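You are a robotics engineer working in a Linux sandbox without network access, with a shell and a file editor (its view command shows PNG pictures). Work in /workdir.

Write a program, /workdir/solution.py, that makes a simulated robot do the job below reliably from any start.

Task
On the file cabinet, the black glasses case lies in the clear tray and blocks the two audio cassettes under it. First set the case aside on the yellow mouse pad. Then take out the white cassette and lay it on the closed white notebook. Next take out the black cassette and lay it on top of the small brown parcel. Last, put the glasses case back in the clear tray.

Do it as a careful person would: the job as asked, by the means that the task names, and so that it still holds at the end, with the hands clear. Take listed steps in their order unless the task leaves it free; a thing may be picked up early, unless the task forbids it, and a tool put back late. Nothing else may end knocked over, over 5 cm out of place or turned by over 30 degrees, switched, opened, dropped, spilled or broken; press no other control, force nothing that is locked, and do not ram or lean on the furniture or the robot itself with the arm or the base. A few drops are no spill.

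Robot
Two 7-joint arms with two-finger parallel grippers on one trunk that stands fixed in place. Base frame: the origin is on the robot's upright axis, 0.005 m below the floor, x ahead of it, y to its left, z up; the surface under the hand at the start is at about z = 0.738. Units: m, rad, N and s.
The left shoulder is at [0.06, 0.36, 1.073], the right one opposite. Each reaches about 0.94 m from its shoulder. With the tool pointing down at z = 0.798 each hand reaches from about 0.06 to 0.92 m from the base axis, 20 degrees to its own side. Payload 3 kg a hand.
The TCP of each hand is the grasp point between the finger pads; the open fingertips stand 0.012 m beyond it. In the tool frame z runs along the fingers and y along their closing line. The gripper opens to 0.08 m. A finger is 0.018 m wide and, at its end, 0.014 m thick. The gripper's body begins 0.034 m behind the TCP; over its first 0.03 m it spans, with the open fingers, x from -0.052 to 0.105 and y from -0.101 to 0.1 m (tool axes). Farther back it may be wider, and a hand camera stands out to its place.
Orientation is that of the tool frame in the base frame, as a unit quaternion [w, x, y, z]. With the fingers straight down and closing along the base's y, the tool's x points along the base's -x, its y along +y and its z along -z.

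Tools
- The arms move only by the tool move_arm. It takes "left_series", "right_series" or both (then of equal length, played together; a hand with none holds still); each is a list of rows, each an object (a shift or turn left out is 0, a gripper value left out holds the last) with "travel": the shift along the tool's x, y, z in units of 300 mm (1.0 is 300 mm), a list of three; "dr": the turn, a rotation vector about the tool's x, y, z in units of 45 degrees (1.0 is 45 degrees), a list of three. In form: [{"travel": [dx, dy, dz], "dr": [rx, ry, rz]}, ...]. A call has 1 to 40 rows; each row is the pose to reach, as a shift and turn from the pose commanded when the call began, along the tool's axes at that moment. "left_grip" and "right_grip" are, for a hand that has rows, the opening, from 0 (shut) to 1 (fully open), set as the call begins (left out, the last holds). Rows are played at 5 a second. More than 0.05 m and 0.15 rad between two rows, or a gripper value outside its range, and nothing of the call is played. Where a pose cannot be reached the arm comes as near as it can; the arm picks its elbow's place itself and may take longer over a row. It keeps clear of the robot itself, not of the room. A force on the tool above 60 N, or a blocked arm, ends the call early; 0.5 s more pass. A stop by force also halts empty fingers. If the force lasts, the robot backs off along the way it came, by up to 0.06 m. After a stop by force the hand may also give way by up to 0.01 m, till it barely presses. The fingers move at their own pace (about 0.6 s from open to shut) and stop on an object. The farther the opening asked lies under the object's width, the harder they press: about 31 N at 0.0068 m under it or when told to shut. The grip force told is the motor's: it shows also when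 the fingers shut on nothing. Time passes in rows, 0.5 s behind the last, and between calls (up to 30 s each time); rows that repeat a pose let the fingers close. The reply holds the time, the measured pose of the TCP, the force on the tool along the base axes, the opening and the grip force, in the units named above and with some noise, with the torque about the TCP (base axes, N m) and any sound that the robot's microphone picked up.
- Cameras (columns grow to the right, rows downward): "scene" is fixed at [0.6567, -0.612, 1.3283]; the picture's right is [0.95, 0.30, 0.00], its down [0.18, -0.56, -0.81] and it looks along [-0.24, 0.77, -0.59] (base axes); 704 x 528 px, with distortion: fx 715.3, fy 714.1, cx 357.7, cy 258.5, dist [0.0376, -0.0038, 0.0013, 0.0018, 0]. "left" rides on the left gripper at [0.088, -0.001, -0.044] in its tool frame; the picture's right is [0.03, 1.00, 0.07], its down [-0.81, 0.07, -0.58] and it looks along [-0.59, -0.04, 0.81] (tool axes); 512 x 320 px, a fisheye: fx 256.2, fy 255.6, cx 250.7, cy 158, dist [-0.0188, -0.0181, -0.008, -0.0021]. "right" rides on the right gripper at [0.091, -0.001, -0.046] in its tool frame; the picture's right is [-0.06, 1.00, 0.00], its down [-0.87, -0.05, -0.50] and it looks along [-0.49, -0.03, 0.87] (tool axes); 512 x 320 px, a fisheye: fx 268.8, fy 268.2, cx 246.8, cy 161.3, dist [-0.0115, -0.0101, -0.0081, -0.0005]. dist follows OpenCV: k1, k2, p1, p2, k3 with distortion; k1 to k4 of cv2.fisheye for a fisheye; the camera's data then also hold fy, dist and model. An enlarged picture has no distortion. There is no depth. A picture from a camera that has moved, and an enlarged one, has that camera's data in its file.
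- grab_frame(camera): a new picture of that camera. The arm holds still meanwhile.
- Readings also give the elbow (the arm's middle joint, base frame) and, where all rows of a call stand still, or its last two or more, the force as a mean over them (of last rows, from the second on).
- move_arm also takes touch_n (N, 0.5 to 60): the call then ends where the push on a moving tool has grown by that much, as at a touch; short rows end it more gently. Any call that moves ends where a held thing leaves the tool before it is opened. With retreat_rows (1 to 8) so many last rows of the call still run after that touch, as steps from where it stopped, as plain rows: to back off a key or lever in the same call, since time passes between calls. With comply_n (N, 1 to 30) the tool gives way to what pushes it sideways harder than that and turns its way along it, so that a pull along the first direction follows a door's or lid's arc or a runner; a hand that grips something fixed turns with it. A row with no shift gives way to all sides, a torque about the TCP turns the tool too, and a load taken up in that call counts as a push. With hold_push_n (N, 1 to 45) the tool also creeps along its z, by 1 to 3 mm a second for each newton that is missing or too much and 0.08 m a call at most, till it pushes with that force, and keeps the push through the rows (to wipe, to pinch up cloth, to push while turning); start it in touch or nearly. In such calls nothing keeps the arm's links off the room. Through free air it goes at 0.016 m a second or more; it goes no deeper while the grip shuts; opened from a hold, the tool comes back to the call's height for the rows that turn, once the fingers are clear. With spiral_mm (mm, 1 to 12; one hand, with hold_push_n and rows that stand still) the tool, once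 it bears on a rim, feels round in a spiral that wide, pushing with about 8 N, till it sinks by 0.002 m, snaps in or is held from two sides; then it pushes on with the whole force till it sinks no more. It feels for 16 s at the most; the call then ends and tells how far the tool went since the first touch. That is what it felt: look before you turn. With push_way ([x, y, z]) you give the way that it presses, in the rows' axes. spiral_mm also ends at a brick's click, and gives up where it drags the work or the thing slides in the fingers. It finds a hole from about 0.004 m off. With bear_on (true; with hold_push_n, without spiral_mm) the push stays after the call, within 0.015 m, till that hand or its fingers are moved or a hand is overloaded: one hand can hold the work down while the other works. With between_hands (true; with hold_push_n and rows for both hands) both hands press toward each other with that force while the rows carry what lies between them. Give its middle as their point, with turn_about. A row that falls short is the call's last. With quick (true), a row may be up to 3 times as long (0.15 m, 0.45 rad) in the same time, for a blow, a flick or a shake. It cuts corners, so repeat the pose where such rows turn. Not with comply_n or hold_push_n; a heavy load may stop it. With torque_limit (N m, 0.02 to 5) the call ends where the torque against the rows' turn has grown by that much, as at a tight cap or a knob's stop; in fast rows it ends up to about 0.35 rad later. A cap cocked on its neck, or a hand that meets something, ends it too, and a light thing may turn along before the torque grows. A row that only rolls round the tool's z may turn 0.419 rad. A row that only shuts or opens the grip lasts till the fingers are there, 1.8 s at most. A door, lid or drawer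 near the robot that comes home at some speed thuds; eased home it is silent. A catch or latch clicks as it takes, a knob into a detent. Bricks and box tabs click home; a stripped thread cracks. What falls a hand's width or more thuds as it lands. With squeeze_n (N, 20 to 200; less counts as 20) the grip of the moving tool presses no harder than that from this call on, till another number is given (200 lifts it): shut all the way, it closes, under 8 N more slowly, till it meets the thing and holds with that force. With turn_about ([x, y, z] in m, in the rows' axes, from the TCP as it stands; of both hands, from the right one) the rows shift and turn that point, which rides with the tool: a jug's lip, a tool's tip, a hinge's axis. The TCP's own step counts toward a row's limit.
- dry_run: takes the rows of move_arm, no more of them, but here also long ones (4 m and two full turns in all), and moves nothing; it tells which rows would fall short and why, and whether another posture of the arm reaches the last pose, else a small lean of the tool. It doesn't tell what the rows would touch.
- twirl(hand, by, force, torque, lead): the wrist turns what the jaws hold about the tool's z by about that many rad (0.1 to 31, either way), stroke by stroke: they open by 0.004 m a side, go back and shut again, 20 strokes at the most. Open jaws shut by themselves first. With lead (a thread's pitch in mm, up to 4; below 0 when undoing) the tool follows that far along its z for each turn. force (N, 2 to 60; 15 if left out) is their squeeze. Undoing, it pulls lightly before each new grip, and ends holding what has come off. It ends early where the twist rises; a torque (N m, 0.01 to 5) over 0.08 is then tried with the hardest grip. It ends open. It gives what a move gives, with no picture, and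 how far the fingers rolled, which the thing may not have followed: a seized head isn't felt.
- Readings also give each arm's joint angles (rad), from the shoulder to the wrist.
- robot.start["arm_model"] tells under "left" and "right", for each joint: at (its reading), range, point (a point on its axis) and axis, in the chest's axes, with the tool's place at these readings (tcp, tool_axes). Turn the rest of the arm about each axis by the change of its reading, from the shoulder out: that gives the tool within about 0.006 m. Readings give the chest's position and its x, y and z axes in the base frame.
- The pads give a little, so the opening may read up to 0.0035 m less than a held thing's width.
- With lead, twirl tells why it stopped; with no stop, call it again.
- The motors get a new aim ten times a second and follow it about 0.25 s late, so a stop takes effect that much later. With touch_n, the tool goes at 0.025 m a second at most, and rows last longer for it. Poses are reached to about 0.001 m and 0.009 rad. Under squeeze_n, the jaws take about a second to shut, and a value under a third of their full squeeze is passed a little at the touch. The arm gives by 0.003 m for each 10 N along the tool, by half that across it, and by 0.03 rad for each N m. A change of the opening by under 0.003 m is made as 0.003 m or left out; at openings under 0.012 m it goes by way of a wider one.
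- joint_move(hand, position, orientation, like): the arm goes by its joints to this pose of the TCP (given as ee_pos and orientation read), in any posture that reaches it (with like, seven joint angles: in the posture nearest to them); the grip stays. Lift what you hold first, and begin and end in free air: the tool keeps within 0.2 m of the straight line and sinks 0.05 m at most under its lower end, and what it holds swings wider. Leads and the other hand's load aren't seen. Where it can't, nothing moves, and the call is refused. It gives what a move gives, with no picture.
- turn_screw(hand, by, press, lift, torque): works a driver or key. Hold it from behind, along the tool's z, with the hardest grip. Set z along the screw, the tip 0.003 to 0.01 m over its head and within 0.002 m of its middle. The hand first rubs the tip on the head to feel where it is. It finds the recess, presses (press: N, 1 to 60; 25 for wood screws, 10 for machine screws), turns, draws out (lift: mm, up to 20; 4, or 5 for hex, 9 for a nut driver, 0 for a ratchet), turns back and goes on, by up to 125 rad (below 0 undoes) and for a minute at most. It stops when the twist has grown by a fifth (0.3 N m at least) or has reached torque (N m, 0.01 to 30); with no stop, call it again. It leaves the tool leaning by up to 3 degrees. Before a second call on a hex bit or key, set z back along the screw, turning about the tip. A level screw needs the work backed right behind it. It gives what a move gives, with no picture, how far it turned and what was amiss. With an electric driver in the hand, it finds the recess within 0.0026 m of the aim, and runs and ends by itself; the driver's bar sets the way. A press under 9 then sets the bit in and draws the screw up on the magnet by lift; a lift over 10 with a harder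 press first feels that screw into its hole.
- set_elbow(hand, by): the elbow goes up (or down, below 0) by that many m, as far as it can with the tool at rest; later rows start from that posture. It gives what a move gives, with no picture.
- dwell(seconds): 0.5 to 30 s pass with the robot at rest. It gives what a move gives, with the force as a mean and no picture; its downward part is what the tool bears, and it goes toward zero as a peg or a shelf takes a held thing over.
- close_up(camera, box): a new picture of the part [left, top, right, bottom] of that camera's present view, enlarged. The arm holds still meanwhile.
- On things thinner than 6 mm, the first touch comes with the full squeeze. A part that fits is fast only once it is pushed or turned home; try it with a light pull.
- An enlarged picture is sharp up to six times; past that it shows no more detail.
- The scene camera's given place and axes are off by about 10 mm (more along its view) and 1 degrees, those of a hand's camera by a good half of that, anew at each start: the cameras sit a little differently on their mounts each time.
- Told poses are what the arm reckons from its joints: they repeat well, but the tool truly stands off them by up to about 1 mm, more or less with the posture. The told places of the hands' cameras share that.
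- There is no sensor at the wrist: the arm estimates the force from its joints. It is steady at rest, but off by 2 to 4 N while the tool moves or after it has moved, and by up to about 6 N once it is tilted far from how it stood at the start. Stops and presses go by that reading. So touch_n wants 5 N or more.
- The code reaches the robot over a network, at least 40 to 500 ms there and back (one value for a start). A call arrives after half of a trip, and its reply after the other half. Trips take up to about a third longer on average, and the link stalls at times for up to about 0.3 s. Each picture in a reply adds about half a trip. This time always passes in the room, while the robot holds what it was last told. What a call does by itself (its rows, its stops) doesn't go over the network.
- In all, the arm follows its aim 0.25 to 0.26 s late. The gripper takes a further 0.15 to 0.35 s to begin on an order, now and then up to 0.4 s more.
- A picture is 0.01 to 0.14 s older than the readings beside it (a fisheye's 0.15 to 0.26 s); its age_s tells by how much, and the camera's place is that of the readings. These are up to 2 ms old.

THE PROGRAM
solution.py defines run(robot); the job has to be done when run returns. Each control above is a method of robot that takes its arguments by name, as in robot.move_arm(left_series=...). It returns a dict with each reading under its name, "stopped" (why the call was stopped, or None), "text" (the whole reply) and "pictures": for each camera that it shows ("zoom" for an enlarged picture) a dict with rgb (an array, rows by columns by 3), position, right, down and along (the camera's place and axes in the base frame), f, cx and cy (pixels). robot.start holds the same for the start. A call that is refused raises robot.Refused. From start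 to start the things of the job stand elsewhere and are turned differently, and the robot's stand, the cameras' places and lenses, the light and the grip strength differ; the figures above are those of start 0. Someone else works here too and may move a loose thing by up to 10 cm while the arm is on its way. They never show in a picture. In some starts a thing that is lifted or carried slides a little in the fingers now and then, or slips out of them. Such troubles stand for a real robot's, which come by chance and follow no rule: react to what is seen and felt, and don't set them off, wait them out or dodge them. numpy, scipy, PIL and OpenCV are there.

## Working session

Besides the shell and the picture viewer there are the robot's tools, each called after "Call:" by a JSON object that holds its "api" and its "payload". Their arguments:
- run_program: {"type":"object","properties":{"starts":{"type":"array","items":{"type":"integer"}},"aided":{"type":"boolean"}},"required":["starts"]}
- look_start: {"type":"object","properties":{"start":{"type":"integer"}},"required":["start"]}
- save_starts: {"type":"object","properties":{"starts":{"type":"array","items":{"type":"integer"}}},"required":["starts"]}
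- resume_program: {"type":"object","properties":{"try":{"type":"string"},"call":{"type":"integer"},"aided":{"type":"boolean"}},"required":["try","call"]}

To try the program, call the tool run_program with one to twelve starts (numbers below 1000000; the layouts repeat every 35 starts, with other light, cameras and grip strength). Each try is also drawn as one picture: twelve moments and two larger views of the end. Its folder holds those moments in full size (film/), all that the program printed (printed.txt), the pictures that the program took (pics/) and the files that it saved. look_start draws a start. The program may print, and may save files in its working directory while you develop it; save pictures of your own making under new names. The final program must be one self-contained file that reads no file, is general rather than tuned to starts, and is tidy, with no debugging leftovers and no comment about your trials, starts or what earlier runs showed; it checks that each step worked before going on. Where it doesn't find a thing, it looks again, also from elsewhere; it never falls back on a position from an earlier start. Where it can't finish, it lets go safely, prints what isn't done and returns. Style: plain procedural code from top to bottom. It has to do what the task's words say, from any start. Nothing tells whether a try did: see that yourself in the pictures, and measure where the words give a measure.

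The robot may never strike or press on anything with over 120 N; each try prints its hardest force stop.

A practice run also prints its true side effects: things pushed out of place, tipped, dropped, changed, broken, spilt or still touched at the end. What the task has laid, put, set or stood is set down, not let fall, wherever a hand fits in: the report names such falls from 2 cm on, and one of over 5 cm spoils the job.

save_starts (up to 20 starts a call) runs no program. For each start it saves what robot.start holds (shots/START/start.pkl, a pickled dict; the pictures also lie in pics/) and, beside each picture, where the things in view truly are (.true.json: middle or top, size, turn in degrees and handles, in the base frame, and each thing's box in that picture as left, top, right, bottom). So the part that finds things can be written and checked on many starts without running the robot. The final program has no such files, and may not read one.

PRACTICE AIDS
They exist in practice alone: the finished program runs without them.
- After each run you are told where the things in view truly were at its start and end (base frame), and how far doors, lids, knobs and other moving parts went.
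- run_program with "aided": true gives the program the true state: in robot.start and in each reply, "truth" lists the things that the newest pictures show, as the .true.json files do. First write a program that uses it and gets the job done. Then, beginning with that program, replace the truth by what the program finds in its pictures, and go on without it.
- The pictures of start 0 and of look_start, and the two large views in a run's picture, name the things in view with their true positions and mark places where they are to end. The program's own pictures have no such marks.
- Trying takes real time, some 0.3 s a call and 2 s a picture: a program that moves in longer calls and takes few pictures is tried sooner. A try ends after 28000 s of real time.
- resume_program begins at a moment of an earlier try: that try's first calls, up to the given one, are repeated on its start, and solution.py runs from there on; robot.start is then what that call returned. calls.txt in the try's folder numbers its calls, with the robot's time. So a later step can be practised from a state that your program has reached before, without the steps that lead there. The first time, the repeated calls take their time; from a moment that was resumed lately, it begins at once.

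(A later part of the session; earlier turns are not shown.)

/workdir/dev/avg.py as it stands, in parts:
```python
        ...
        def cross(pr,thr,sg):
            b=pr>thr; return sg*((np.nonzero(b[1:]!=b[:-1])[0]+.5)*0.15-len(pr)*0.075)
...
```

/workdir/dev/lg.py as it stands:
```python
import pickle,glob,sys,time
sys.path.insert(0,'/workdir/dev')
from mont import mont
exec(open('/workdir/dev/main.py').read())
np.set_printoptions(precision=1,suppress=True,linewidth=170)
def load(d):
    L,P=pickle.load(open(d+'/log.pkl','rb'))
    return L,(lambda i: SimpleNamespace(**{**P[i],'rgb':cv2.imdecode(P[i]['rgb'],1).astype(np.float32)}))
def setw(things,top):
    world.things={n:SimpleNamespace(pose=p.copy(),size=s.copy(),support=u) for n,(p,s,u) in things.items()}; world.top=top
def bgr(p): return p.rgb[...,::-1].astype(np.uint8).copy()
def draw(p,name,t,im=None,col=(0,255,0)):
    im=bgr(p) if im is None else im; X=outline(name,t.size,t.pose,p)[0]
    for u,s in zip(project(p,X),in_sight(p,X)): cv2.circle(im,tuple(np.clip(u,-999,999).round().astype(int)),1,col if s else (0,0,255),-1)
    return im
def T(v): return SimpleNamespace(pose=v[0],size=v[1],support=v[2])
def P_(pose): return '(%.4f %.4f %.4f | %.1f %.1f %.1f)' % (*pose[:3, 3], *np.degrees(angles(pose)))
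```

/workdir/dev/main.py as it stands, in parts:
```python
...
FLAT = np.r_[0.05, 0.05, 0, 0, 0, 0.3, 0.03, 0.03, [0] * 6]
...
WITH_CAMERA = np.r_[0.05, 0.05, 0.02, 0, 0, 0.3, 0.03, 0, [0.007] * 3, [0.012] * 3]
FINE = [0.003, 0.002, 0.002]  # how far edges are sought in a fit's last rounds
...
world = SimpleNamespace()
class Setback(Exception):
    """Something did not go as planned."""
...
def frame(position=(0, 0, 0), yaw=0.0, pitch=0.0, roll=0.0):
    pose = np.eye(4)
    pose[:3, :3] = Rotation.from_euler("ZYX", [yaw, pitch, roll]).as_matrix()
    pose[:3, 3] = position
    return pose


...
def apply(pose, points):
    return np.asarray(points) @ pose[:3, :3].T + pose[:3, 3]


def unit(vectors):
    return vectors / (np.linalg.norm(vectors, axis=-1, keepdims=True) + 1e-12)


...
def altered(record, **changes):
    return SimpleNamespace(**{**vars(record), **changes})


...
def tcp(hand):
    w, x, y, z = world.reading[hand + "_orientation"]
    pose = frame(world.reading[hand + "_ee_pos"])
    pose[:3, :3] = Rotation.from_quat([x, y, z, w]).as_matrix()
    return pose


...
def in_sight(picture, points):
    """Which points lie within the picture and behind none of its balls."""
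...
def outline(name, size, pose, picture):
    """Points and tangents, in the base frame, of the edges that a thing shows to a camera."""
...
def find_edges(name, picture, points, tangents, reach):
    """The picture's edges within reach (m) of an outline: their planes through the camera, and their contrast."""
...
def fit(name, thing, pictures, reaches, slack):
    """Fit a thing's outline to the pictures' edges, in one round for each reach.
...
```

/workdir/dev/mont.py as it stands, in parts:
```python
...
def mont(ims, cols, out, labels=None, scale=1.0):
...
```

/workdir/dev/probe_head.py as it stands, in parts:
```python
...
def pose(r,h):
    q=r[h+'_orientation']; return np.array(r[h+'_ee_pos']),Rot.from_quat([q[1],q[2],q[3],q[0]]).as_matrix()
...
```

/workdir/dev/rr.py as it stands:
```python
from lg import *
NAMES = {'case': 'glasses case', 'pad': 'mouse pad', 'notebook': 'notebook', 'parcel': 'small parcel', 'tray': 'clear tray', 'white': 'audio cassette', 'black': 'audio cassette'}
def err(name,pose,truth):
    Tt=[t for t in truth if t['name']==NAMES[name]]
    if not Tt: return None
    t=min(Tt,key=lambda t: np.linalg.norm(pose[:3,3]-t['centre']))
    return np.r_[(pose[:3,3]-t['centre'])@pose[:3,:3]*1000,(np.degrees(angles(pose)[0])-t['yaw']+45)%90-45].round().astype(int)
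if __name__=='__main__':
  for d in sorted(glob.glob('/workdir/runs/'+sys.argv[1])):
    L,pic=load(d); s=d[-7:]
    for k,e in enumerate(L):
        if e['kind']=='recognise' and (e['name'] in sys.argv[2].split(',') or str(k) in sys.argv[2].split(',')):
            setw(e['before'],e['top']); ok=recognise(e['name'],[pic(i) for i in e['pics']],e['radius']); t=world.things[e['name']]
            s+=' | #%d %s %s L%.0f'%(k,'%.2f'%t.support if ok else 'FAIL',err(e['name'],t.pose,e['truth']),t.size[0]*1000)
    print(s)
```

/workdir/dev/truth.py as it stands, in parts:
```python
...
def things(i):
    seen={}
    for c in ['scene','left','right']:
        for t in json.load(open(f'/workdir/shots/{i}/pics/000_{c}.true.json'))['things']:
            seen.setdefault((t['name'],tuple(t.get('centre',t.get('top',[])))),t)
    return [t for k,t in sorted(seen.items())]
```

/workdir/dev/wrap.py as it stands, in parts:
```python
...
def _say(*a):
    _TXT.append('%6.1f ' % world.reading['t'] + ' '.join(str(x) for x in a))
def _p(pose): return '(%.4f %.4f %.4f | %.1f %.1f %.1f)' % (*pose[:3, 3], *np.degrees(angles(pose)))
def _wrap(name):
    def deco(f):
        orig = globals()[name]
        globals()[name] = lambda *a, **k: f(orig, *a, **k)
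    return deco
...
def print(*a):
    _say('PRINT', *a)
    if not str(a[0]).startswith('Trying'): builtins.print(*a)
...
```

View /workdir/tmp/a.png

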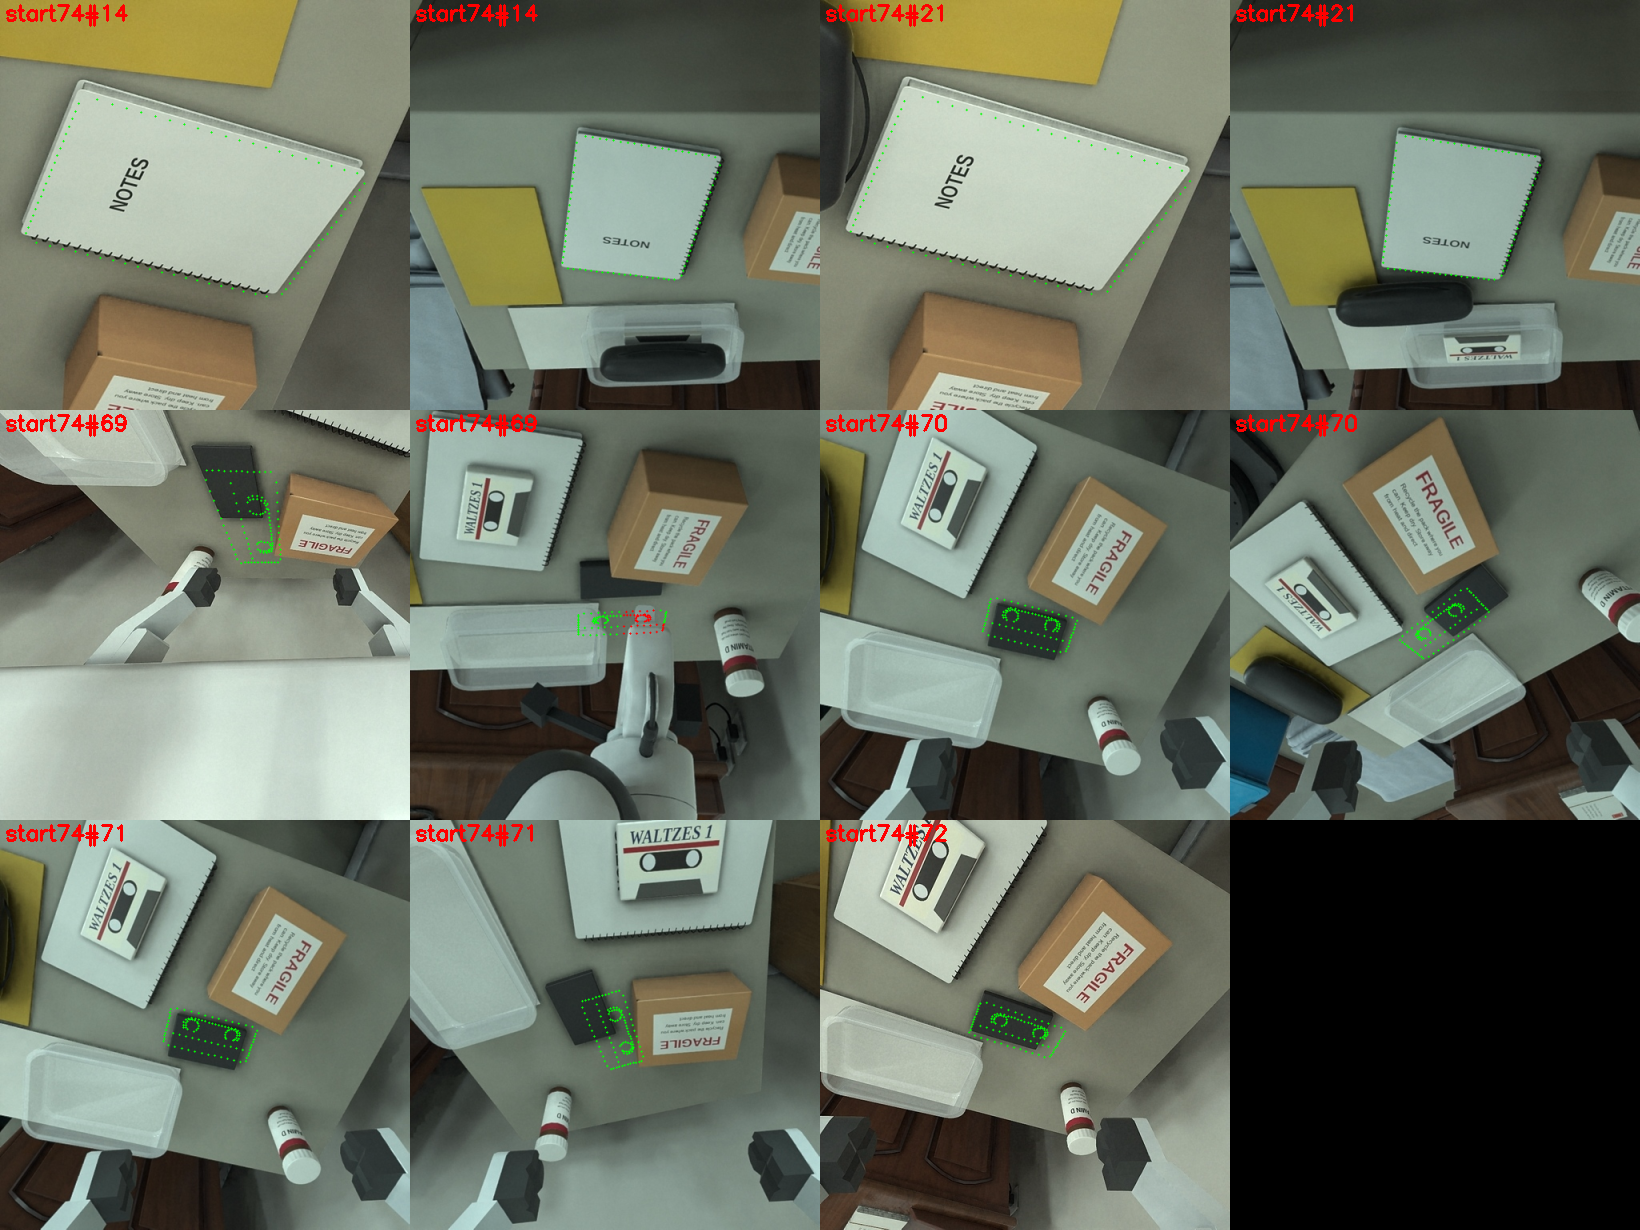

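```bash
cd /workdir/dev && grep -h calib ../runs/026_start74/trace.txt; grep -h calib ../runs/0{09,10,11,17,23}*/trace.txt | awk '{print $3,$4}' | sort -k2 | tr '\n' ';'; echo; python3 - <<'E'
from rr import *
L,P=pickle.load(open('/workdir/runs/026_start74/log.pkl','rb')); L,pic=load('/workdir/runs/026_start74')
for k in range(5): print(k,L[k]['kind'],L[k].get('name'),L[k]['pics'])
ids=range(L[2]['pics'][0],L[4]['pics'][0])
pad=T(L[4]['before']['pad']); print(P_(pad.pose),pad.size*1000,L[4]['top'],[t for t in L[4]['truth'] if t['name']=='mouse pad'])
mont([draw(pic(i),'pad',pad) for i in ids],6,'/workdir/tmp/a.png',[P[i]['hand']+str(i) for i in ids],0.55)
E
```

```text
  76.3 calib 8 0.928 (0.0046 0.0013 0.0019 | -0.1 0.5 -0.2) ERR [ 2 -2  0] yaw -0 tilt 0
 109.1 calib 7 0.989 (-0.0032 -0.0030 -0.0006 | 0.2 -0.3 0.1) ERR [0 0 1] yaw -0 tilt 0
8 0.920;8 0.924;8 0.929;8 0.929;8 0.950;8 0.981;8 0.983;8 0.986;8 0.987;8 0.987;7 0.988;7 0.988;7 0.988;7 0.988;7 0.988;8 0.988;8 0.988;8 0.988;7 0.989;7 0.989;8 0.989;7 0.990;7 0.990;8 0.990;8 0.990;8 0.990;8 0.990;8 0.990;8 0.990;7 0.991;8 0.991;8 0.991;8 0.991;8 0.991;8 0.991;8 0.991;8 0.991;8 0.991;8 0.991;8 0.991;8 0.991;7 0.992;7 0.992;7 0.992;8 0.992;8 0.992;8 0.992;8 0.992;8 0.993;8 0.993;8 0.993;8 0.993;8 0.993;8 0.993;8 0.993;8 0.994;8 0.994;8 0.994;8 0.994;8 0.994;8 0.995;8 0.995;8 0.995;8 0.995;8 0.995;8 0.995;8 0.996;8 0.997;
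0 survey None [2, 3, 0, 1]
1 survey None [6, 7, 4, 5]
2 recognise pad [8]
3 recognise pad [16]
4 recognise case [23, 24]
(0.4984 -0.1591 0.7258 | -48.4 0.0 0.0) [202.5 111.1   3.1] 0.7242112049759898 [{'name': 'mouse pad', 'centre': [0.498, -0.159, 0.725], 'size': [0.204, 0.112, 0.003], 'yaw': -48.0, 'tilt': 0, 'foot_top_z': [0.723, 0.726]}]
```

View /workdir/tmp/a.png

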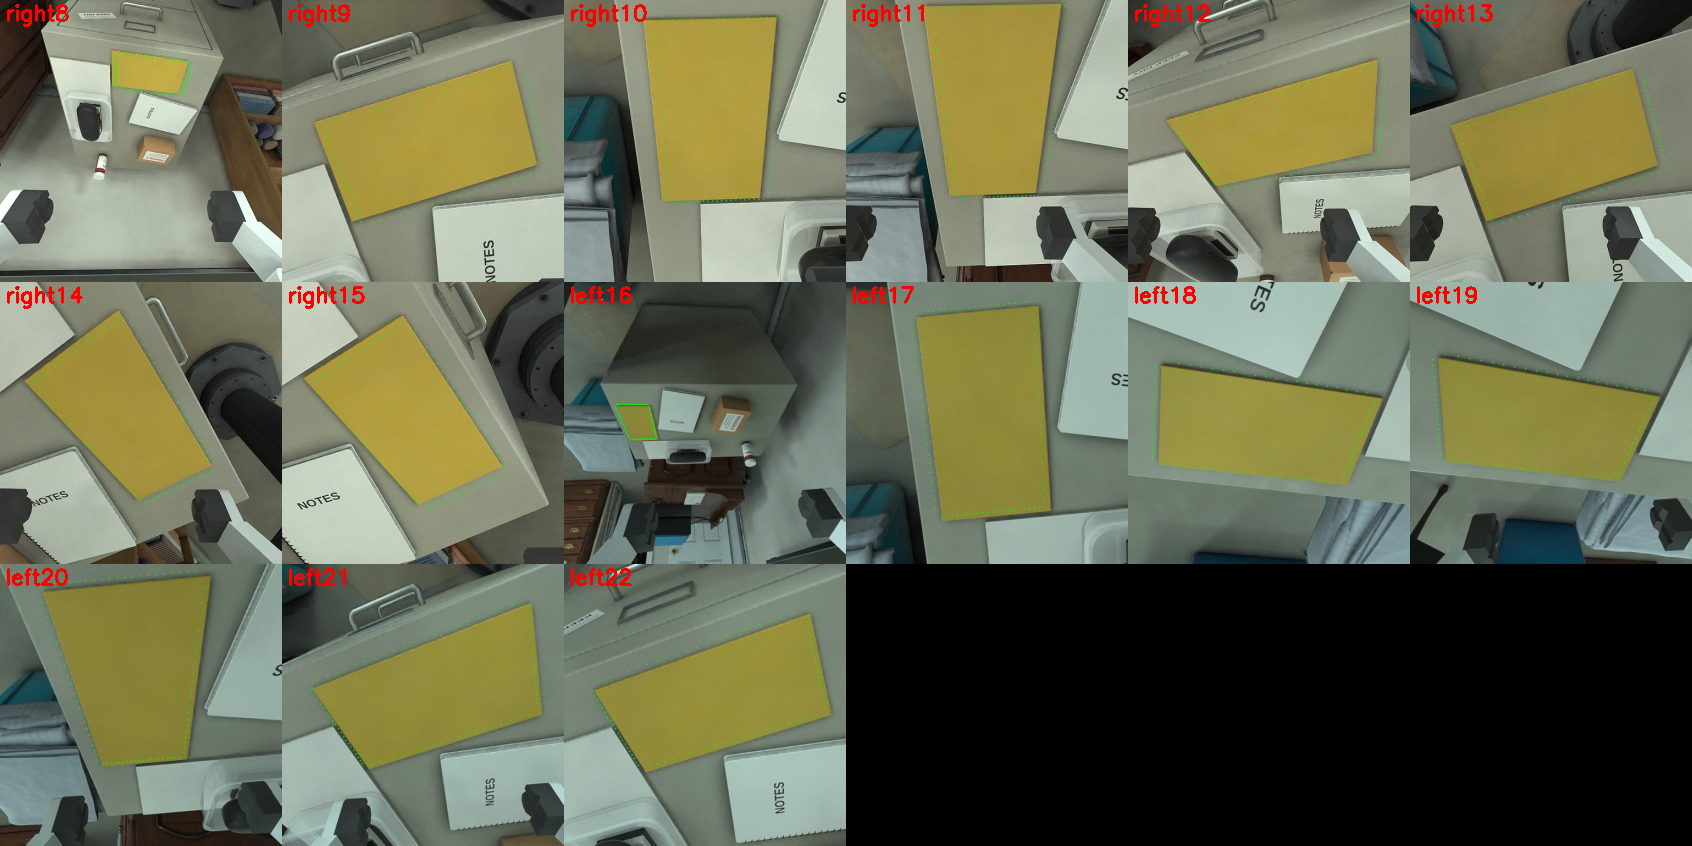

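```bash
cd /workdir/dev && grep -H calib ../runs/0*/trace.txt | awk '$5<0.96' | cut -c1-140; cat > cal3.py <<'E'
from rr import *
for d in sys.argv[1:]:
    L,pic=load('/workdir/runs/'+d)
    for k in (2,3):
        P=[pic(i) for i in range(L[k]['pics'][0],L[k+1]['pics'][0])]; setw(L[k]['after'],L[k]['top'])
        tr=[t for t in L[k]['truth'] if t['name']=='mouse pad']
        pad,ch=fit('pad',world.things['pad'],P,[0.03, 0.03, 0.015, 0.008]+FINE,WITH_CAMERA)
        print(d,P[0].hand,'%.3f'%pad.support,P_(ch),P_(pad.pose),pad.size*1000,tr and (tr[0]['centre'],tr[0]['size']))
        for p in P:
            q=altered(p,pose=p.pose@ch); X,Tn=outline('pad',pad.size,pad.pose,q); pl,c=find_edges('pad',q,X,Tn,0.008)
            g=(pl*(X-q.pose[:3,3])).sum(1)*1000
            print('   ',p.id,'%.2f'%np.linalg.norm(X.mean(0)-q.pose[:3,3]),np.median(g.reshape(4,-1),axis=1))
E
python3 cal3.py 026_start74; grep -n "elbow" ../runs/026_start74/calls.txt | head -20; sed -n 15,45p ../runs/026_start74/calls.txt | tr '\n' ';'
```

```text
../runs/008_start1/trace.txt:    calibrate(hand)
../runs/008_start19/trace.txt:    calibrate(hand)
../runs/008_start5/trace.txt:    calibrate(hand)
../runs/008_start6/trace.txt:    calibrate(hand)
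../runs/023_start73/trace.txt:  65.1 calib 8 0.950 (0.0079 -0.0001 0.0032 | -0.3 -0.5 0.8) ERR [-1 -1  0] yaw 1 tilt 0
../runs/023_start74/trace.txt:  75.7 calib 8 0.924 (0.0045 0.0012 0.0020 | -0.0 0.5 -0.2) ERR [ 2 -2  0] yaw -0 tilt 0
../runs/023_start74/trace.txt: 117.4 calib 8 0.929 (0.0049 0.0027 0.0001 | 0.1 0.4 0.1) ERR [ 1 -1  0] yaw -1 tilt 0
../runs/023_start74/trace.txt: 161.3 calib 8 0.920 (0.0048 0.0019 -0.0010 | 0.0 0.4 -0.1) ERR [ 2 -1  0] yaw -1 tilt 0
../runs/023_start74/trace.txt: 203.0 calib 8 0.929 (0.0048 0.0021 -0.0000 | 0.0 0.5 -0.1) ERR [ 2 -1  0] yaw -1 tilt 0
../runs/026_start74/trace.txt:  76.3 calib 8 0.928 (0.0046 0.0013 0.0019 | -0.1 0.5 -0.2) ERR [ 2 -2  0] yaw -0 tilt 0
026_start74 right 0.931 (0.0046 0.0013 0.0019 | -0.1 0.5 -0.2) (0.4980 -0.1613 0.7251 | -48.4 0.0 0.0) [200.2 109.9   3.1] ([0.498, -0.159, 0.725], [0.204, 0.112, 0.003])
    8 0.56 [-1.1  0.3 -0.  -0.2]
    9 0.41 [-1.6 -0.3  0.4 -0.3]
    10 0.36 [-1.9 -1.   0.5  0. ]
    11 0.21 [ 0.8  0.2 -1.1  0. ]
    12 0.21 [ 1.5  0.  -1.1  0.4]
    13 0.21 [-0.2  0.1  0.5 -0.2]
    14 0.22 [ 0.3 -0.3  0.1  0.7]
    15 0.38 [ 0.   1.1 -0.1 -1.1]
026_start74 left 0.987 (-0.0032 -0.0029 -0.0007 | 0.2 -0.4 0.1) (0.4984 -0.1591 0.7259 | -48.4 0.0 0.0) [202.5 111.1   3.1] ([0.498, -0.159, 0.725], [0.204, 0.112, 0.003])
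    16 0.75 [0.8 0.7 0.9 0.2]
    17 0.40 [-0.3 -0.4 -0.1 -0. ]
    18 0.36 [-0.   0.3 -0.2  0.7]
    19 0.20 [0.1 0.4 0.1 0.4]
    20 0.19 [-0.1 -0.1 -0.1 -0.1]
    21 0.20 [-0.1  0.3  0.1 -0.1]
    22 0.35 [-0.2  0.1 -0.4  0.3]
23:23 50.9 s set_elbow
26:26 55.4 s set_elbow
29:29 61.1 s set_elbow
32:32 65.6 s set_elbow
35:35 71.9 s set_elbow
38:38 76.3 s set_elbow
45:45 92.1 s set_elbow
48:48 96.5 s set_elbow
57:57 116.8 s set_elbow
70:70 141.3 s set_elbow
79:79 158.5 s set_elbow
98:98 184.1 s set_elbow
108:108 203.1 s set_elbow
112:112 209.2 s set_elbow
117:117 217.8 s set_elbow
136:136 249.2 s set_elbow
149:149 270.6 s set_elbow
212:212 377.5 s set_elbow
235:235 428.4 s set_elbow
246:246 457.3 s set_elbow
15 33.6 s move_arm;16 34.0 s close_up;17 36.5 s move_arm;18 36.9 s close_up;19 41.0 s close_up;20 44.9 s move_arm;21 45.2 s close_up;22 49.7 s move_arm;23 50.9 s set_elbow;24 51.3 s close_up;25 54.2 s move_arm;26 55.4 s set_elbow;27 55.7 s close_up;28 60.0 s move_arm;29 61.1 s set_elbow;30 61.6 s close_up;31 64.4 s move_arm;32 65.6 s set_elbow;33 66.0 s close_up;34 70.7 s move_arm;35 71.9 s set_elbow;36 72.2 s close_up;37 75.1 s move_arm;38 76.3 s set_elbow;39 76.7 s close_up;40 80.5 s move_arm;41 80.9 s close_up;42 86.0 s move_arm;43 86.4 s close_up;44 90.9 s move_arm;45 92.1 s set_elbow;
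```

```bash
cd /workdir && for d in runs/0{17,23,26}*; do echo "$(basename $d) elbows<45: $(head -42 $d/calls.txt | grep -c elbow) / $(sed -n 43,60p $d/calls.txt | grep -c elbow) calib: $(grep calib $d/trace.txt | awk '{print $4}' | tr '\n' ' ')"; done
(cat dev/main.py dev/wrap.py; cat <<'E'
_LATE = []
@_wrap('take_picture')
def _(o, hand, *a):
    p = o(hand, *a); was = tcp(hand); world.reading = _R.r.dwell(seconds=1.5); p.late = o(hand, *a)
    _say('pic', hand, (np.linalg.inv(p.pose) @ p.late.pose)[:3, 3].round(4), _p(np.linalg.inv(was) @ tcp(hand)), np.round(cv2.phaseCorrelate(p.rgb.mean(2), p.late.rgb.mean(2))[0], 1), world.reading[hand + '_joint angles'])
    return p
@_wrap('fit')
def _(o, name, thing, pictures, reaches, slack):
    if slack is WITH_CAMERA:
        o(name, thing, pictures, reaches, slack); o(name, thing, [p.late for p in pictures], reaches, slack); raise Setback('enough')
    return o(name, thing, pictures, reaches, slack)
E
) > solution.py
```

```text
017_start42 elbows<45: 5 / 3 calib: 0.995 0.987 
017_start44 elbows<45: 5 / 3 calib: 0.991 0.991 
017_start47 elbows<45: 6 / 3 calib: 0.992 0.991 
017_start50 elbows<45: 7 / 5 calib: 0.994 0.989 
017_start51 elbows<45: 4 / 2 calib: 0.990 0.988 
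023_start70 elbows<45: 7 / 3 calib: 0.987 0.991 
023_start71 elbows<45: 6 / 4 calib: 0.993 0.988 
023_start72 elbows<45: 4 / 2 calib: 0.989 0.988 
023_start73 elbows<45: 7 / 3 calib: 0.950 0.994 
023_start74 elbows<45: 7 / 6 calib: 0.924 0.929 0.920 0.929 
023_start75 elbows<45: 7 / 2 calib: 0.990 0.993 
023_start76 elbows<45: 5 / 3 calib: 0.996 0.990 
023_start79 elbows<45: 5 / 3 calib: 0.981 0.991 
026_start70 elbows<45: 8 / 3 calib: 0.992 0.992 
026_start74 elbows<45: 6 / 3 calib: 0.928 0.989 
026_start75 elbows<45: 7 / 2 calib: 0.990 0.986 
026_start79 elbows<45: 5 / 3 calib: 0.982 0.990 
```

Call:
{"api": "run_program", "payload": {"starts": [74], "aided": true}}

```text
start 74: the program ran to its end; ended at 131 s after 75 calls; force stops 0; side effects: none; picture: runs/031_start74/film.png
truly, at the start (base frame, m): glasses case middle [0.745, -0.167, 0.774], turned -138.0 degrees; mouse pad middle [0.498, -0.159, 0.725], turned -48.0 degrees; audio cassette middle [0.745, -0.167, 0.748], turned -138.0 degrees; notebook middle [0.572, -0.005, 0.729], turned -150.0 degrees; audio cassette middle [0.745, -0.167, 0.737], turned -138.0 degrees; small parcel middle [0.7, 0.118, 0.753], turned -59.0 degrees; clear tray middle [0.746, -0.166, 0.748], turned -48.0 degrees; writing pad middle [0.717, -0.21, 0.725], turned -48.0 degrees
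truly, at the end (base frame, m): glasses case middle [0.745, -0.167, 0.774], turned -138.0 degrees; mouse pad middle [0.498, -0.159, 0.725], turned -48.0 degrees; audio cassette middle [0.745, -0.167, 0.748], turned -138.0 degrees; notebook middle [0.572, -0.005, 0.729], turned -150.0 degrees; audio cassette middle [0.745, -0.167, 0.737], turned -138.0 degrees; small parcel middle [0.7, 0.118, 0.753], turned -59.0 degrees; clear tray middle [0.746, -0.166, 0.748], turned -48.0 degrees; fabric bundle middle [0.369, 0.675, 1.146], turned -50.0 degrees; fabric bundle middle [0.369, 0.677, 1.126], turned -47.0 degrees; fabric bundle middle [0.369, 0.677, 1.106], turned -49.0 degrees
Stopped: enough.
Not done: glasses case to the mouse pad; white cassette to the notebook; black cassette to the parcel; glasses case to the tray
```

```bash
cd /workdir && grep -E "pic|calib" runs/031_start74/trace.txt | cut -c1-190
```

```text
  13.0 pic right [ 0.  0. -0.] (0.0001 -0.0001 -0.0000 | 0.0 0.0 0.0) [-0.  0.] [0.391, -1.3, 0.134, 2.782, 0.222, 1.431, -0.396]
  19.0 pic right [-0. -0.  0.] (0.0001 0.0001 -0.0000 | -0.0 0.0 -0.0) [0. 0.] [0.33, -1.091, -0.04, 2.512, 0.093, 1.499, -0.527]
  24.8 pic right [ 0. -0.  0.] (-0.0000 -0.0000 0.0000 | -0.0 0.0 -0.0) [-0.  0.] [0.323, -1.164, -0.042, 2.742, 0.091, 1.353, -0.546]
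  30.7 pic right [0. 0. 0.] (-0.0001 0.0001 0.0000 | -0.0 0.0 -0.0) [0. 0.] [0.274, -0.988, -0.187, 2.663, 0.0, 1.26, -0.681]
  40.7 pic left [ 0.  0. -0.] (-0.0000 0.0001 0.0000 | 0.0 0.0 0.0) [-0. -0.] [0.501, -1.246, 0.096, 2.777, 0.145, 1.361, -0.209]
  46.8 pic left [0. 0. 0.] (0.0001 -0.0001 -0.0000 | 0.0 0.0 0.0) [-0.  -0.9] [0.433, -1.079, -0.075, 2.508, 0.021, 1.473, -0.349]
  52.7 pic left [-0.  0.  0.] (0.0000 0.0000 -0.0000 | 0.0 0.0 0.0) [ 0. -0.] [0.421, -1.152, -0.084, 2.744, 0.012, 1.321, -0.368]
  58.5 pic left [-0.0001 -0.     -0.0001] (-0.0001 -0.0001 -0.0001 | -0.0 0.0 -0.0) [ 0. -0.] [0.365, -1.014, -0.243, 2.669, -0.084, 1.25, -0.513]
  66.0 pic right [ 0.  0. -0.] (0.0000 0.0000 0.0000 | -0.0 0.0 -0.0) [-0. -0.] [0.274, -0.988, -0.187, 2.663, 0.0, 1.26, -0.681]
  73.2 pic right [-0.0001 -0.     -0.    ] (0.0000 0.0000 0.0000 | 0.0 0.0 0.0) [0. 0.] [0.243, -0.094, 0.106, 2.175, -0.009, 1.405, -0.045]
  82.2 pic right [-0.  0.  0.] (0.0000 -0.0000 0.0000 | 0.0 0.0 0.0) [-0.  0.] [0.243, -0.248, 0.4, 2.545, 0.134, 0.831, 1.445]
  89.8 pic right [0. 0. 0.] (-0.0000 0.0000 -0.0000 | 0.0 0.0 0.0) [-0.  0.] [0.119, 0.145, 0.278, 2.527, 0.115, 0.506, 1.199]
  98.7 pic right [-0.  0.  0.] (-0.0000 0.0001 0.0000 | -0.0 0.0 -0.0) [ 0. -0.] [0.012, 0.091, 0.335, 2.683, -0.105, 0.276, 0.047]
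 106.1 pic right [-0.  0.  0.] (0.0000 -0.0001 0.0000 | -0.0 0.0 -0.0) [0. 0.] [0.087, 0.483, 0.305, 1.967, -0.147, 1.218, 0.087]
 115.4 pic right [0. 0. 0.] (0.0000 0.0000 0.0000 | -0.0 0.0 0.0) [-0.  0.] [-0.098, 0.215, 0.45, 2.442, -0.368, 0.559, -1.031]
 122.8 pic right [ 0. -0.  0.] (0.0000 -0.0000 0.0000 | -0.0 0.0 0.0) [-0.  0.] [-0.253, -0.12, 0.4, 2.419, 0.059, 0.831, -1.592]
 122.8 calib 8 0.923 (0.0049 0.0014 0.0025 | -0.0 0.4 -0.2) ERR [ 2 -2  0] yaw -0 tilt 0
 122.8 calib 8 0.922 (0.0048 0.0014 0.0025 | -0.0 0.4 -0.2) ERR [ 2 -2  0] yaw -0 tilt 0
```

```bash
cd /workdir/dev && cat > cal4.py <<'E'
from rr import *
from scipy.optimize import least_squares
np.set_printoptions(precision=2)
def edges(pad,P,ch):
    out=[]
    for p in P:
        q=altered(p,pose=p.pose@ch); X,Tn=outline('pad',pad.size,pad.pose,q); pl,c=find_edges('pad',q,X,Tn,0.006)
        ok=in_sight(q,X)&(c>4); r=X-q.pose[:3,3]; r=r-pl*(pl*r).sum(1,keepdims=True)
        out.append((apply(np.linalg.inv(pad.pose),X)[ok],(Tn@pad.pose[:3,:3])[ok],unit(r@q.pose[:3,:3])[ok]))
    return out
def solve(pad,P,E,mount,model):
    def res(x,per=False):
        pose=pad.pose@frame(x[:3],x[3],*(x[15:17] if 'tilt' in model else (0,0))); R=[]
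        for k,(p,(X,Tn,ray)) in enumerate(zip(P,E)):
            ch=frame(x[5:8],*x[8:11]); 
            zoom=p.zoom if 'zoom' in model else np.eye(4)
            r=ray@zoom[:3,:3].T
            if 'f' in model:
                th=np.arccos(r[:,2:])*unit(r[:,:2])*(1+x[11]); a=np.linalg.norm(th,axis=1,keepdims=True); r=np.c_[np.sin(a)*unit(th),np.cos(a)]
            c=p.pose@np.linalg.inv(zoom)@ch; r=r@c[:3,:3].T; eye=c[:3,3]+(x[17+3*k:20+3*k] if 'per' in model else 0)
            R.append((unit(np.cross(r,Tn@pose[:3,:3].T))*(apply(pose,X*[1+x[4],1+x[4]+(x[12] if 'asp' in model else 0),1])-eye)).sum(1))
        if per: return np.concatenate(R)
        return np.r_[np.concatenate(R)/0.0015,x[5:8]/0.007,x[8:11]/0.012,x[11:17]/0.03,x[17:]/0.001]
    x=least_squares(res,np.zeros(17+3*len(P)),x_scale=0.001).x
    return x,np.sqrt(np.mean(res(x,True)**2))
if __name__=='__main__':
  for d in sys.argv[1:]:
    L,pic=load('/workdir/runs/'+d); mount=[e for e in L if e['kind']=='plan'][0]['mount']
    for k in (2,3):
        P=[pic(i) for i in range(L[k]['pics'][0],L[k+1]['pics'][0])]; setw(L[k]['after'],L[k]['top'])
        pad,ch=fit('pad',world.things['pad'],P,[0.03, 0.03, 0.015, 0.008]+FINE,WITH_CAMERA); E=edges(pad,P,ch)
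        print(d,P[0].hand,[(p.centre.round().tolist(),round(p.focal)) for p in P[:3]],[t['size'] for t in L[k]['truth'] if t['name']=='mouse pad'])
        for m in ((),('f',),('asp','tilt'),('per',)):
            x,r=solve(pad,P,E,None,m); print('  ',m,'rms %.2f'%(r*1000),'L %.1f'%(pad.size[0]*(1+x[4])*1000),x[5:8]*1000,np.degrees(x[8:11]),x[11:13]*100, (x[17:].reshape(-1,3)*1000).round(1).tolist() if 'per' in m else '')
E
python3 cal4.py 026_start74 023_start73 026_start79
```

```text
026_start74 right [([288.0, 231.0], 346), ([261.0, 257.0], 748), ([256.0, 261.0], 672)] [[0.204, 0.112, 0.003]]
   () rms 0.71 L 201.1 [3.83 1.25 1.86] [-0.2   0.58 -0.17] [0. 0.] 
   ('f',) rms 0.69 L 200.0 [3.98 2.08 0.21] [-0.22  0.56 -0.07] [-0.87  0.  ] 
   ('asp', 'tilt') rms 0.71 L 201.2 [3.82 1.24 1.9 ] [-0.19  0.58 -0.17] [-0.   -0.11] 
   ('per',) rms 0.16 L 202.0 [4.54 1.2  0.6 ] [-0.2   0.48 -0.21] [-0.  0.] [[-0.4, 0.8, 0.4], [-0.5, 0.9, -0.5], [-0.8, 0.3, -1.4], [0.7, -0.6, 0.0], [0.3, -1.3, 0.4], [-0.1, 0.5, 0.1], [-0.3, -0.7, 0.3], [1.0, 0.2, 0.7]]
026_start74 left [([259.0, 245.0], 333), ([260.0, 257.0], 748), ([257.0, 262.0], 668)] [[0.204, 0.112, 0.003]]
   () rms 0.36 L 201.6 [-3.05 -2.98  0.25] [ 0.25 -0.37  0.09] [0. 0.] 
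   ('f',) rms 0.35 L 201.4 [-2.86 -3.01  0.11] [ 0.25 -0.4   0.09] [-0.15  0.  ] 
   ('asp', 'tilt') rms 0.30 L 202.3 [-3.13 -2.96 -0.14] [ 0.25 -0.36  0.09] [ 0.   -0.44] 
   ('per',) rms 0.21 L 201.2 [-2.71 -2.89 -0.78] [ 0.24 -0.41 -0.1 ] [0. 0.] [[-0.3, 0.8, -0.2], [-0.5, 0.4, -1.1], [0.1, -0.4, -0.0], [0.1, 0.1, 1.0], [0.2, -0.6, 0.3], [0.1, -0.1, 0.7], [0.3, -0.1, -0.7]]
023_start73 right [([280.0, 204.0], 334), ([258.0, 258.0], 749), ([257.0, 257.0], 673)] [[0.205, 0.113, 0.003]]
   () rms 0.60 L 203.0 [8.28 0.22 4.31] [-0.56 -0.57  0.86] [0. 0.] 
   ('f',) rms 0.60 L 203.2 [8.35 0.18 4.39] [-0.56 -0.59  0.86] [0.12 0.  ] 
   ('asp', 'tilt') rms 0.58 L 203.6 [ 8.27 -0.01  4.09] [-0.68 -0.57  0.84] [-0.  -0.2] 
   ('per',) rms 0.17 L 203.2 [7.72 0.32 3.06] [-0.06 -0.5   0.78] [ 0. -0.] [[-0.0, -1.4, -0.5], [0.5, -0.4, -0.6], [0.8, -0.2, 0.5], [-0.4, 0.8, 0.3], [-0.1, 1.2, 0.3], [-0.3, -0.6, 0.2], [0.1, 0.6, 0.2], [-0.7, -0.0, -0.6]]
023_start73 left [([261.0, 272.0], 332), ([254.0, 264.0], 750), ([257.0, 256.0], 673)] [[0.205, 0.113, 0.003]]
   () rms 0.27 L 202.9 [ 0.82 -4.75  3.85] [ 0.09 -0.15  0.28] [0. 0.] 
   ('f',) rms 0.26 L 202.8 [ 0.9  -4.69  3.74] [ 0.1  -0.17  0.29] [-0.09  0.  ] 
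   ('asp', 'tilt') rms 0.24 L 203.2 [ 0.81 -4.89  3.72] [ 0.12 -0.15  0.27] [ 0.   -0.08] 
   ('per',) rms 0.17 L 202.8 [ 0.79 -4.48  2.91] [-0.   -0.16  0.19] [ 0. -0.] [[-0.2, 0.6, 0.1], [-0.2, -0.2, -1.0], [0.2, -0.1, 0.1], [0.0, -0.3, 0.3], [0.1, -0.4, 0.3], [-0.3, 0.4, 0.4], [0.2, -0.2, 0.2], [0.2, 0.1, -0.5]]
026_start79 right [([288.0, 211.0], 340), ([252.0, 261.0], 746), ([258.0, 258.0], 669)] [[0.205, 0.113, 0.003]]
   () rms 0.42 L 204.4 [-1.83 -5.33  5.16] [0.71 0.32 1.02] [0. 0.] 
   ('f',) rms 0.32 L 209.5 [-1.04 -6.19  6.38] [0.76 0.16 0.95] [2.79 0.  ] 
   ('asp', 'tilt') rms 0.41 L 204.3 [-1.77 -5.24  5.12] [0.84 0.31 1.03] [0.   0.13] 
   ('per',) rms 0.17 L 204.0 [-1.63 -5.78  4.95] [0.07 0.31 0.85] [-0. -0.] [[-1.0, 0.3, 0.0], [0.4, -1.1, -0.2], [-0.0, -0.0, -0.1], [0.3, 0.1, -0.1], [0.0, 0.7, 0.2], [0.0, -0.4, 0.5], [-0.1, 0.2, -0.2], [0.4, 0.2, -0.1]]
026_start79 left [([296.0, 281.0], 329), ([257.0, 252.0], 746), ([260.0, 256.0], 673)] [[0.205, 0.113, 0.003]]
   () rms 0.31 L 203.3 [ 0.88  1.22 11.79] [0.24 0.48 0.31] [0. 0.] 
   ('f',) rms 0.30 L 203.6 [ 0.64  1.09 12.11] [0.24 0.53 0.29] [0.23 0.  ] 
   ('asp', 'tilt') rms 0.28 L 203.8 [ 0.84  1.17 11.68] [0.24 0.49 0.3 ] [-0.   -0.32] 
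   ('per',) rms 0.17 L 203.2 [ 1.43  1.11 10.53] [0.19 0.41 0.1 ] [-0. -0.] [[-0.3, 0.9, -0.2], [0.0, 0.4, -0.8], [0.3, -0.2, -0.3], [-0.5, -0.3, 0.4], [0.5, -0.6, 0.4], [-0.6, 0.1, 0.2], [0.2, -0.3, 0.4], [0.2, -0.0, -0.1]]
```

```bash
cd /workdir/dev && cat cal2.py | head -60; ls ../runs/026_start74/pics | head -5; cat $(ls ../runs/026_start74/pics/*.json | sed -n 30p) | head -c 900
```

```text
from rr import *
import json
np.set_printoptions(precision=4)
S={}
for f in sorted(glob.glob('/workdir/shots/*/pics/*.true.json')):
    j=json.load(open(f)); j=j if isinstance(j,list) else j.get('things',j)
    for t in j:
        if t['name'] in ('mouse pad','small parcel','clear tray','notebook'): S.setdefault(t['name'],{})[f.split('/')[3]]=t['size']
for n,v in S.items():
    a=np.array([sorted(x)[::-1] for x in v.values()]); print(n,len(a),a.min(0),a.max(0),np.sort(a[:,0]/a[:,1]).round(2))
for d in ('023_start74','023_start70','011_start39'):
    L,pic=load('/workdir/runs/'+d); print(d,[t['size'] for t in L[2]['truth'] if t['name']=='mouse pad'])
000_left.json
000_left.png
000_right.json
000_right.png
000_scene.json
{"position": [0.2805, 0.3884, 1.1932], "right": [0.7062, 0.7051, 0.0637], "down": [0.4378, -0.5056, 0.7434], "along": [0.5564, -0.4971, -0.6658], "f": 985.3, "cx": 378.7, "cy": 65.1, "age_s": 0.202}
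```

```bash
cd /workdir/dev && cat > cal5.py <<'E'
from cal4 import *
np.set_printoptions(precision=1)
tot={}
for d in sorted(sum((glob.glob('/workdir/runs/'+a) for a in sys.argv[1:]),[])):
    L,pic=load(d)
    for k in (2,3):
        P=[pic(i) for i in range(L[k]['pics'][0],L[k+1]['pics'][0])]; setw(L[k]['after'],L[k]['top'])
        pad,ch=fit('pad',world.things['pad'],P,[0.03, 0.03, 0.015, 0.008]+FINE,WITH_CAMERA); E=edges(pad,P,ch)
        x,_=solve(pad,P,E,None,('per',)); s='%s %-5s %.2f'%(d[-7:],P[0].hand,pad.support)
        for tag,c in (('old',ch),('per',frame(x[5:8],*x[8:11]))):
            s+=' | '+tag
            for n in ('pad','parcel'):
                e=[e for e in L[4:] if e['kind']=='recognise' and e['name']=='parcel' and e['ok']][0]
                p=[pic(i) for i in L[4]['pics'] if pic(i).hand==P[0].hand][0]; p.pose=p.pose@np.linalg.inv(ch)@c
                t=T(e['after'][n]); tr=[u for u in e['truth'] if u['name']==NAMES[n]][0]; t.pose=t.pose.copy(); t.pose[:3,3]=tr['centre']
                f=fit(n,t,[p],[0.008]+FINE,FLAT)[0]; dv=(f.pose-t.pose)[:3,3]*1000; s+=' %s'%dv[:2]; tot.setdefault(tag,[]).append(np.linalg.norm(dv))
        print(s)
print({k:(np.sqrt(np.mean(np.square(v))),max(v)) for k,v in tot.items()})
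E
python3 cal5.py '026*' '023_start7[1236]' '017*'
```

```text
start42 right 0.99 | old [1.5 0.4] [1.9 3. ] | per [2.1 1.4] [3.4 6. ]
start42 left  0.99 | old [0.6 0.1] [ 1.8 -1.4] | per [ 1.9 -2. ] [ 3.  -2.5]
start44 right 0.99 | old [0.9 1.5] [-0.1  0.9] | per [1.7 2.8] [2.8 6.2]
start44 left  0.99 | old [ 1.  -0.3] [ 1.6 -0.9] | per [ 2.1 -2.9] [ 3.9 -2.8]
start47 right 0.99 | old [-0.3 -0.5] [1.2 0.5] | per [0.9 1. ] [3.7 4.9]
start47 left  0.99 | old [ 1.1 -1.1] [0.3 0.3] | per [ 2.6 -3.5] [ 2.7 -1.7]
start50 right 0.99 | old [-0.1  0.5] [1.3 1.1] | per [0.7 1.6] [3.6 4.6]
start50 left  0.99 | old [-0.6 -0.1] [ 0.3 -0.1] | per [ 0.7 -3.6] [ 3.3 -3.2]
start51 right 0.99 | old [-0.3  0.1] [ 0.5 -0.7] | per [1.3 1.5] [3.5 3.5]
start51 left  0.99 | old [ 0.  -1.2] [-0.7 -0.5] | per [ 2.9 -4.9] [ 1.5 -1.3]
start71 right 0.99 | old [0.6 1.5] [2.1 2. ] | per [1.4 4. ] [4.  8.3]
start71 left  0.99 | old [-0.5 -0.1] [ 0.6 -0.4] | per [ 0.6 -1.8] [ 1.4 -1.1]
start72 right 0.99 | old [-0.9  0.5] [0.3 0.9] | per [0.1 1.8] [2.5 5.3]
start72 left  0.99 | old [-0.1  0.8] [ 3.  -0.3] | per [ 2.4 -3.5] [ 6.  -2.4]
start73 right 0.95 | old [0.5 2.9] [ 3.9 10.6] | per [1.  4.1] [ 5.2 10.7]
start73 left  0.99 | old [ 0.2 -1.4] [0.5 0.4] | per [ 1.2 -3.5] [ 2.  -0.7]
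start76 right 0.99 | old [-0.1  0.2] [-1.5 -1.1] | per [0.2 0.8] [-0.5  1.2]
start76 left  0.99 | old [0.  0.7] [-1.2  0.8] | per [ 0.9 -0.8] [ 3.2 -2.2]
start70 right 0.99 | old [-0.  -0.3] [ 2.  -0.1] | per [0.6 0.8] [3.4 3.8]
start70 left  0.99 | old [-0.6  0.2] [-0.1 -0.9] | per [ 0.1 -1. ] [ 0.9 -2. ]
start74 right 0.93 | old [-1.7 -3.5] [-3.3 -6.3] | per [-1.9 -4.2] [-3.6 -6.3]
start74 left  0.99 | old [ 0.3 -0.8] [ 0.3 -0.6] | per [ 2.1 -4.7] [ 3.1 -3.1]
start75 right 0.99 | old [ 0.5 -0.4] [ 0.5 -0.5] | per [1.1 1.9] [3.7 3. ]
start75 left  0.98 | old [ 0.6 -0.2] [ 1.7 -2. ] | per [ 1.3 -1.3] [ 4.9 -3.7]
start79 right 0.98 | old [3.  0.5] [3.9 1.7] | per [3.2 1.6] [4.6 6.8]
start79 left  0.99 | old [ 0.5 -0.4] [ 0.3 -0.7] | per [ 1.5 -3.1] [ 3.  -2.9]
{'old': (np.float64(2.4657716350511496), np.float64(11.272373538026491)), 'per': (np.float64(4.618247007734288), np.float64(11.885051035207416))}
```

```bash
cd /workdir/dev && cat fk.py | head -30; python3 - <<'E'
import pickle
s=pickle.load(open('/workdir/shots/0/start.pkl','rb')); print(s['arm_model']['right']); print({k:v for k,v in s['pictures']['right'].items() if k!='rgb'})
E
```

```text
from lg import *
np.set_printoptions(precision=3)
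def fk(m,q,chest):
    P=np.array(m['point']);A=np.array(m['axis'])
    for j in range(7):
        R=Rotation.from_rotvec(A[j]*(q[j]-m['at'][j])).as_matrix()
        P[j+1:]=P[j]+(P[j+1:]-P[j])@R.T;A[j+1:]=A[j+1:]@R.T
    return P+chest,A
E=[]
for d in sorted(glob.glob('/workdir/runs/00[56]_*')):
    L=pickle.load(open(d+'/log.pkl','rb')); s=pickle.load(open('/workdir/shots/%s/start.pkl'%d.split('start')[1],'rb'))
    for e in L:
        world.reading=e['reading']; h=e['hand']
        if h not in HANDS: continue
        P,A=fk(s['arm_model'][h],world.reading[h+'_joint angles'],np.array(world.reading['chest position']))
        b=arm_balls(h,tcp(h))[len(HAND_BALLS):,:3]
        if tcp(h)[2,3]<0.95: E.append(np.r_[P[4]-b[0],P[4]+0.075*A[5]-b[7],P[4]-0.196*A[4]-b[3]])
E=np.array(E); print(len(E)); print(np.percentile(E,[0,5,50,95,100],axis=0))
{'at': [0.38293, -0.06161, 0.07889, 2.36544, 0.00663, 0.83619, 0.45832], 'range': [[-2.86234, 2.86234], [-1.72788, 1.72788], [-2.86234, 2.86234], [0.10472, 3.03687], [-2.86234, 2.86234], [-0.57596, 3.12414], [-3.64774, 2.07694]], 'point': [[0.06, -0.36, 0.0], [0.06, -0.36, 0.0], [0.042, -0.3673, 0.3154], [0.1157, -0.3305, 0.3205], [0.421, -0.1797, 0.1247], [0.421, -0.1797, 0.1247], [0.5, -0.1408, 0.0178]], 'axis': [[0.0, 0.0, 1.0], [-0.3737, 0.9276, 0.0], [-0.057, -0.023, 0.9981], [-0.4455, 0.8953, -0.0048], [0.6666, 0.3281, -0.6693], [-0.4415, 0.8972, 0.0001], [0.0011, 0.0007, -1.0]], 'slides': [False, False, False, False, False, False, False], 'tcp': [0.5002, -0.1407, -0.0822], 'tool_axes': [[-1.0, 0.0011, -0.0011], [0.0011, 1.0, 0.0007], [0.0011, 0.0007, -1.0]]}
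{'position': array([ 0.408 , -0.1423,  1.0372]), 'right': array([ 0.0627,  0.9981, -0.    ]), 'down': array([ 0.8652, -0.0544,  0.4984]), 'along': array([ 0.4974, -0.0313, -0.867 ]), 'f': 268.8, 'cx': 246.8, 'cy': 161.3, 'fy': 268.2, 'dist': array([-0.0115, -0.0101, -0.0081, -0.0005]), 'model': 'fisheye', 'age_s': 0.212}
```

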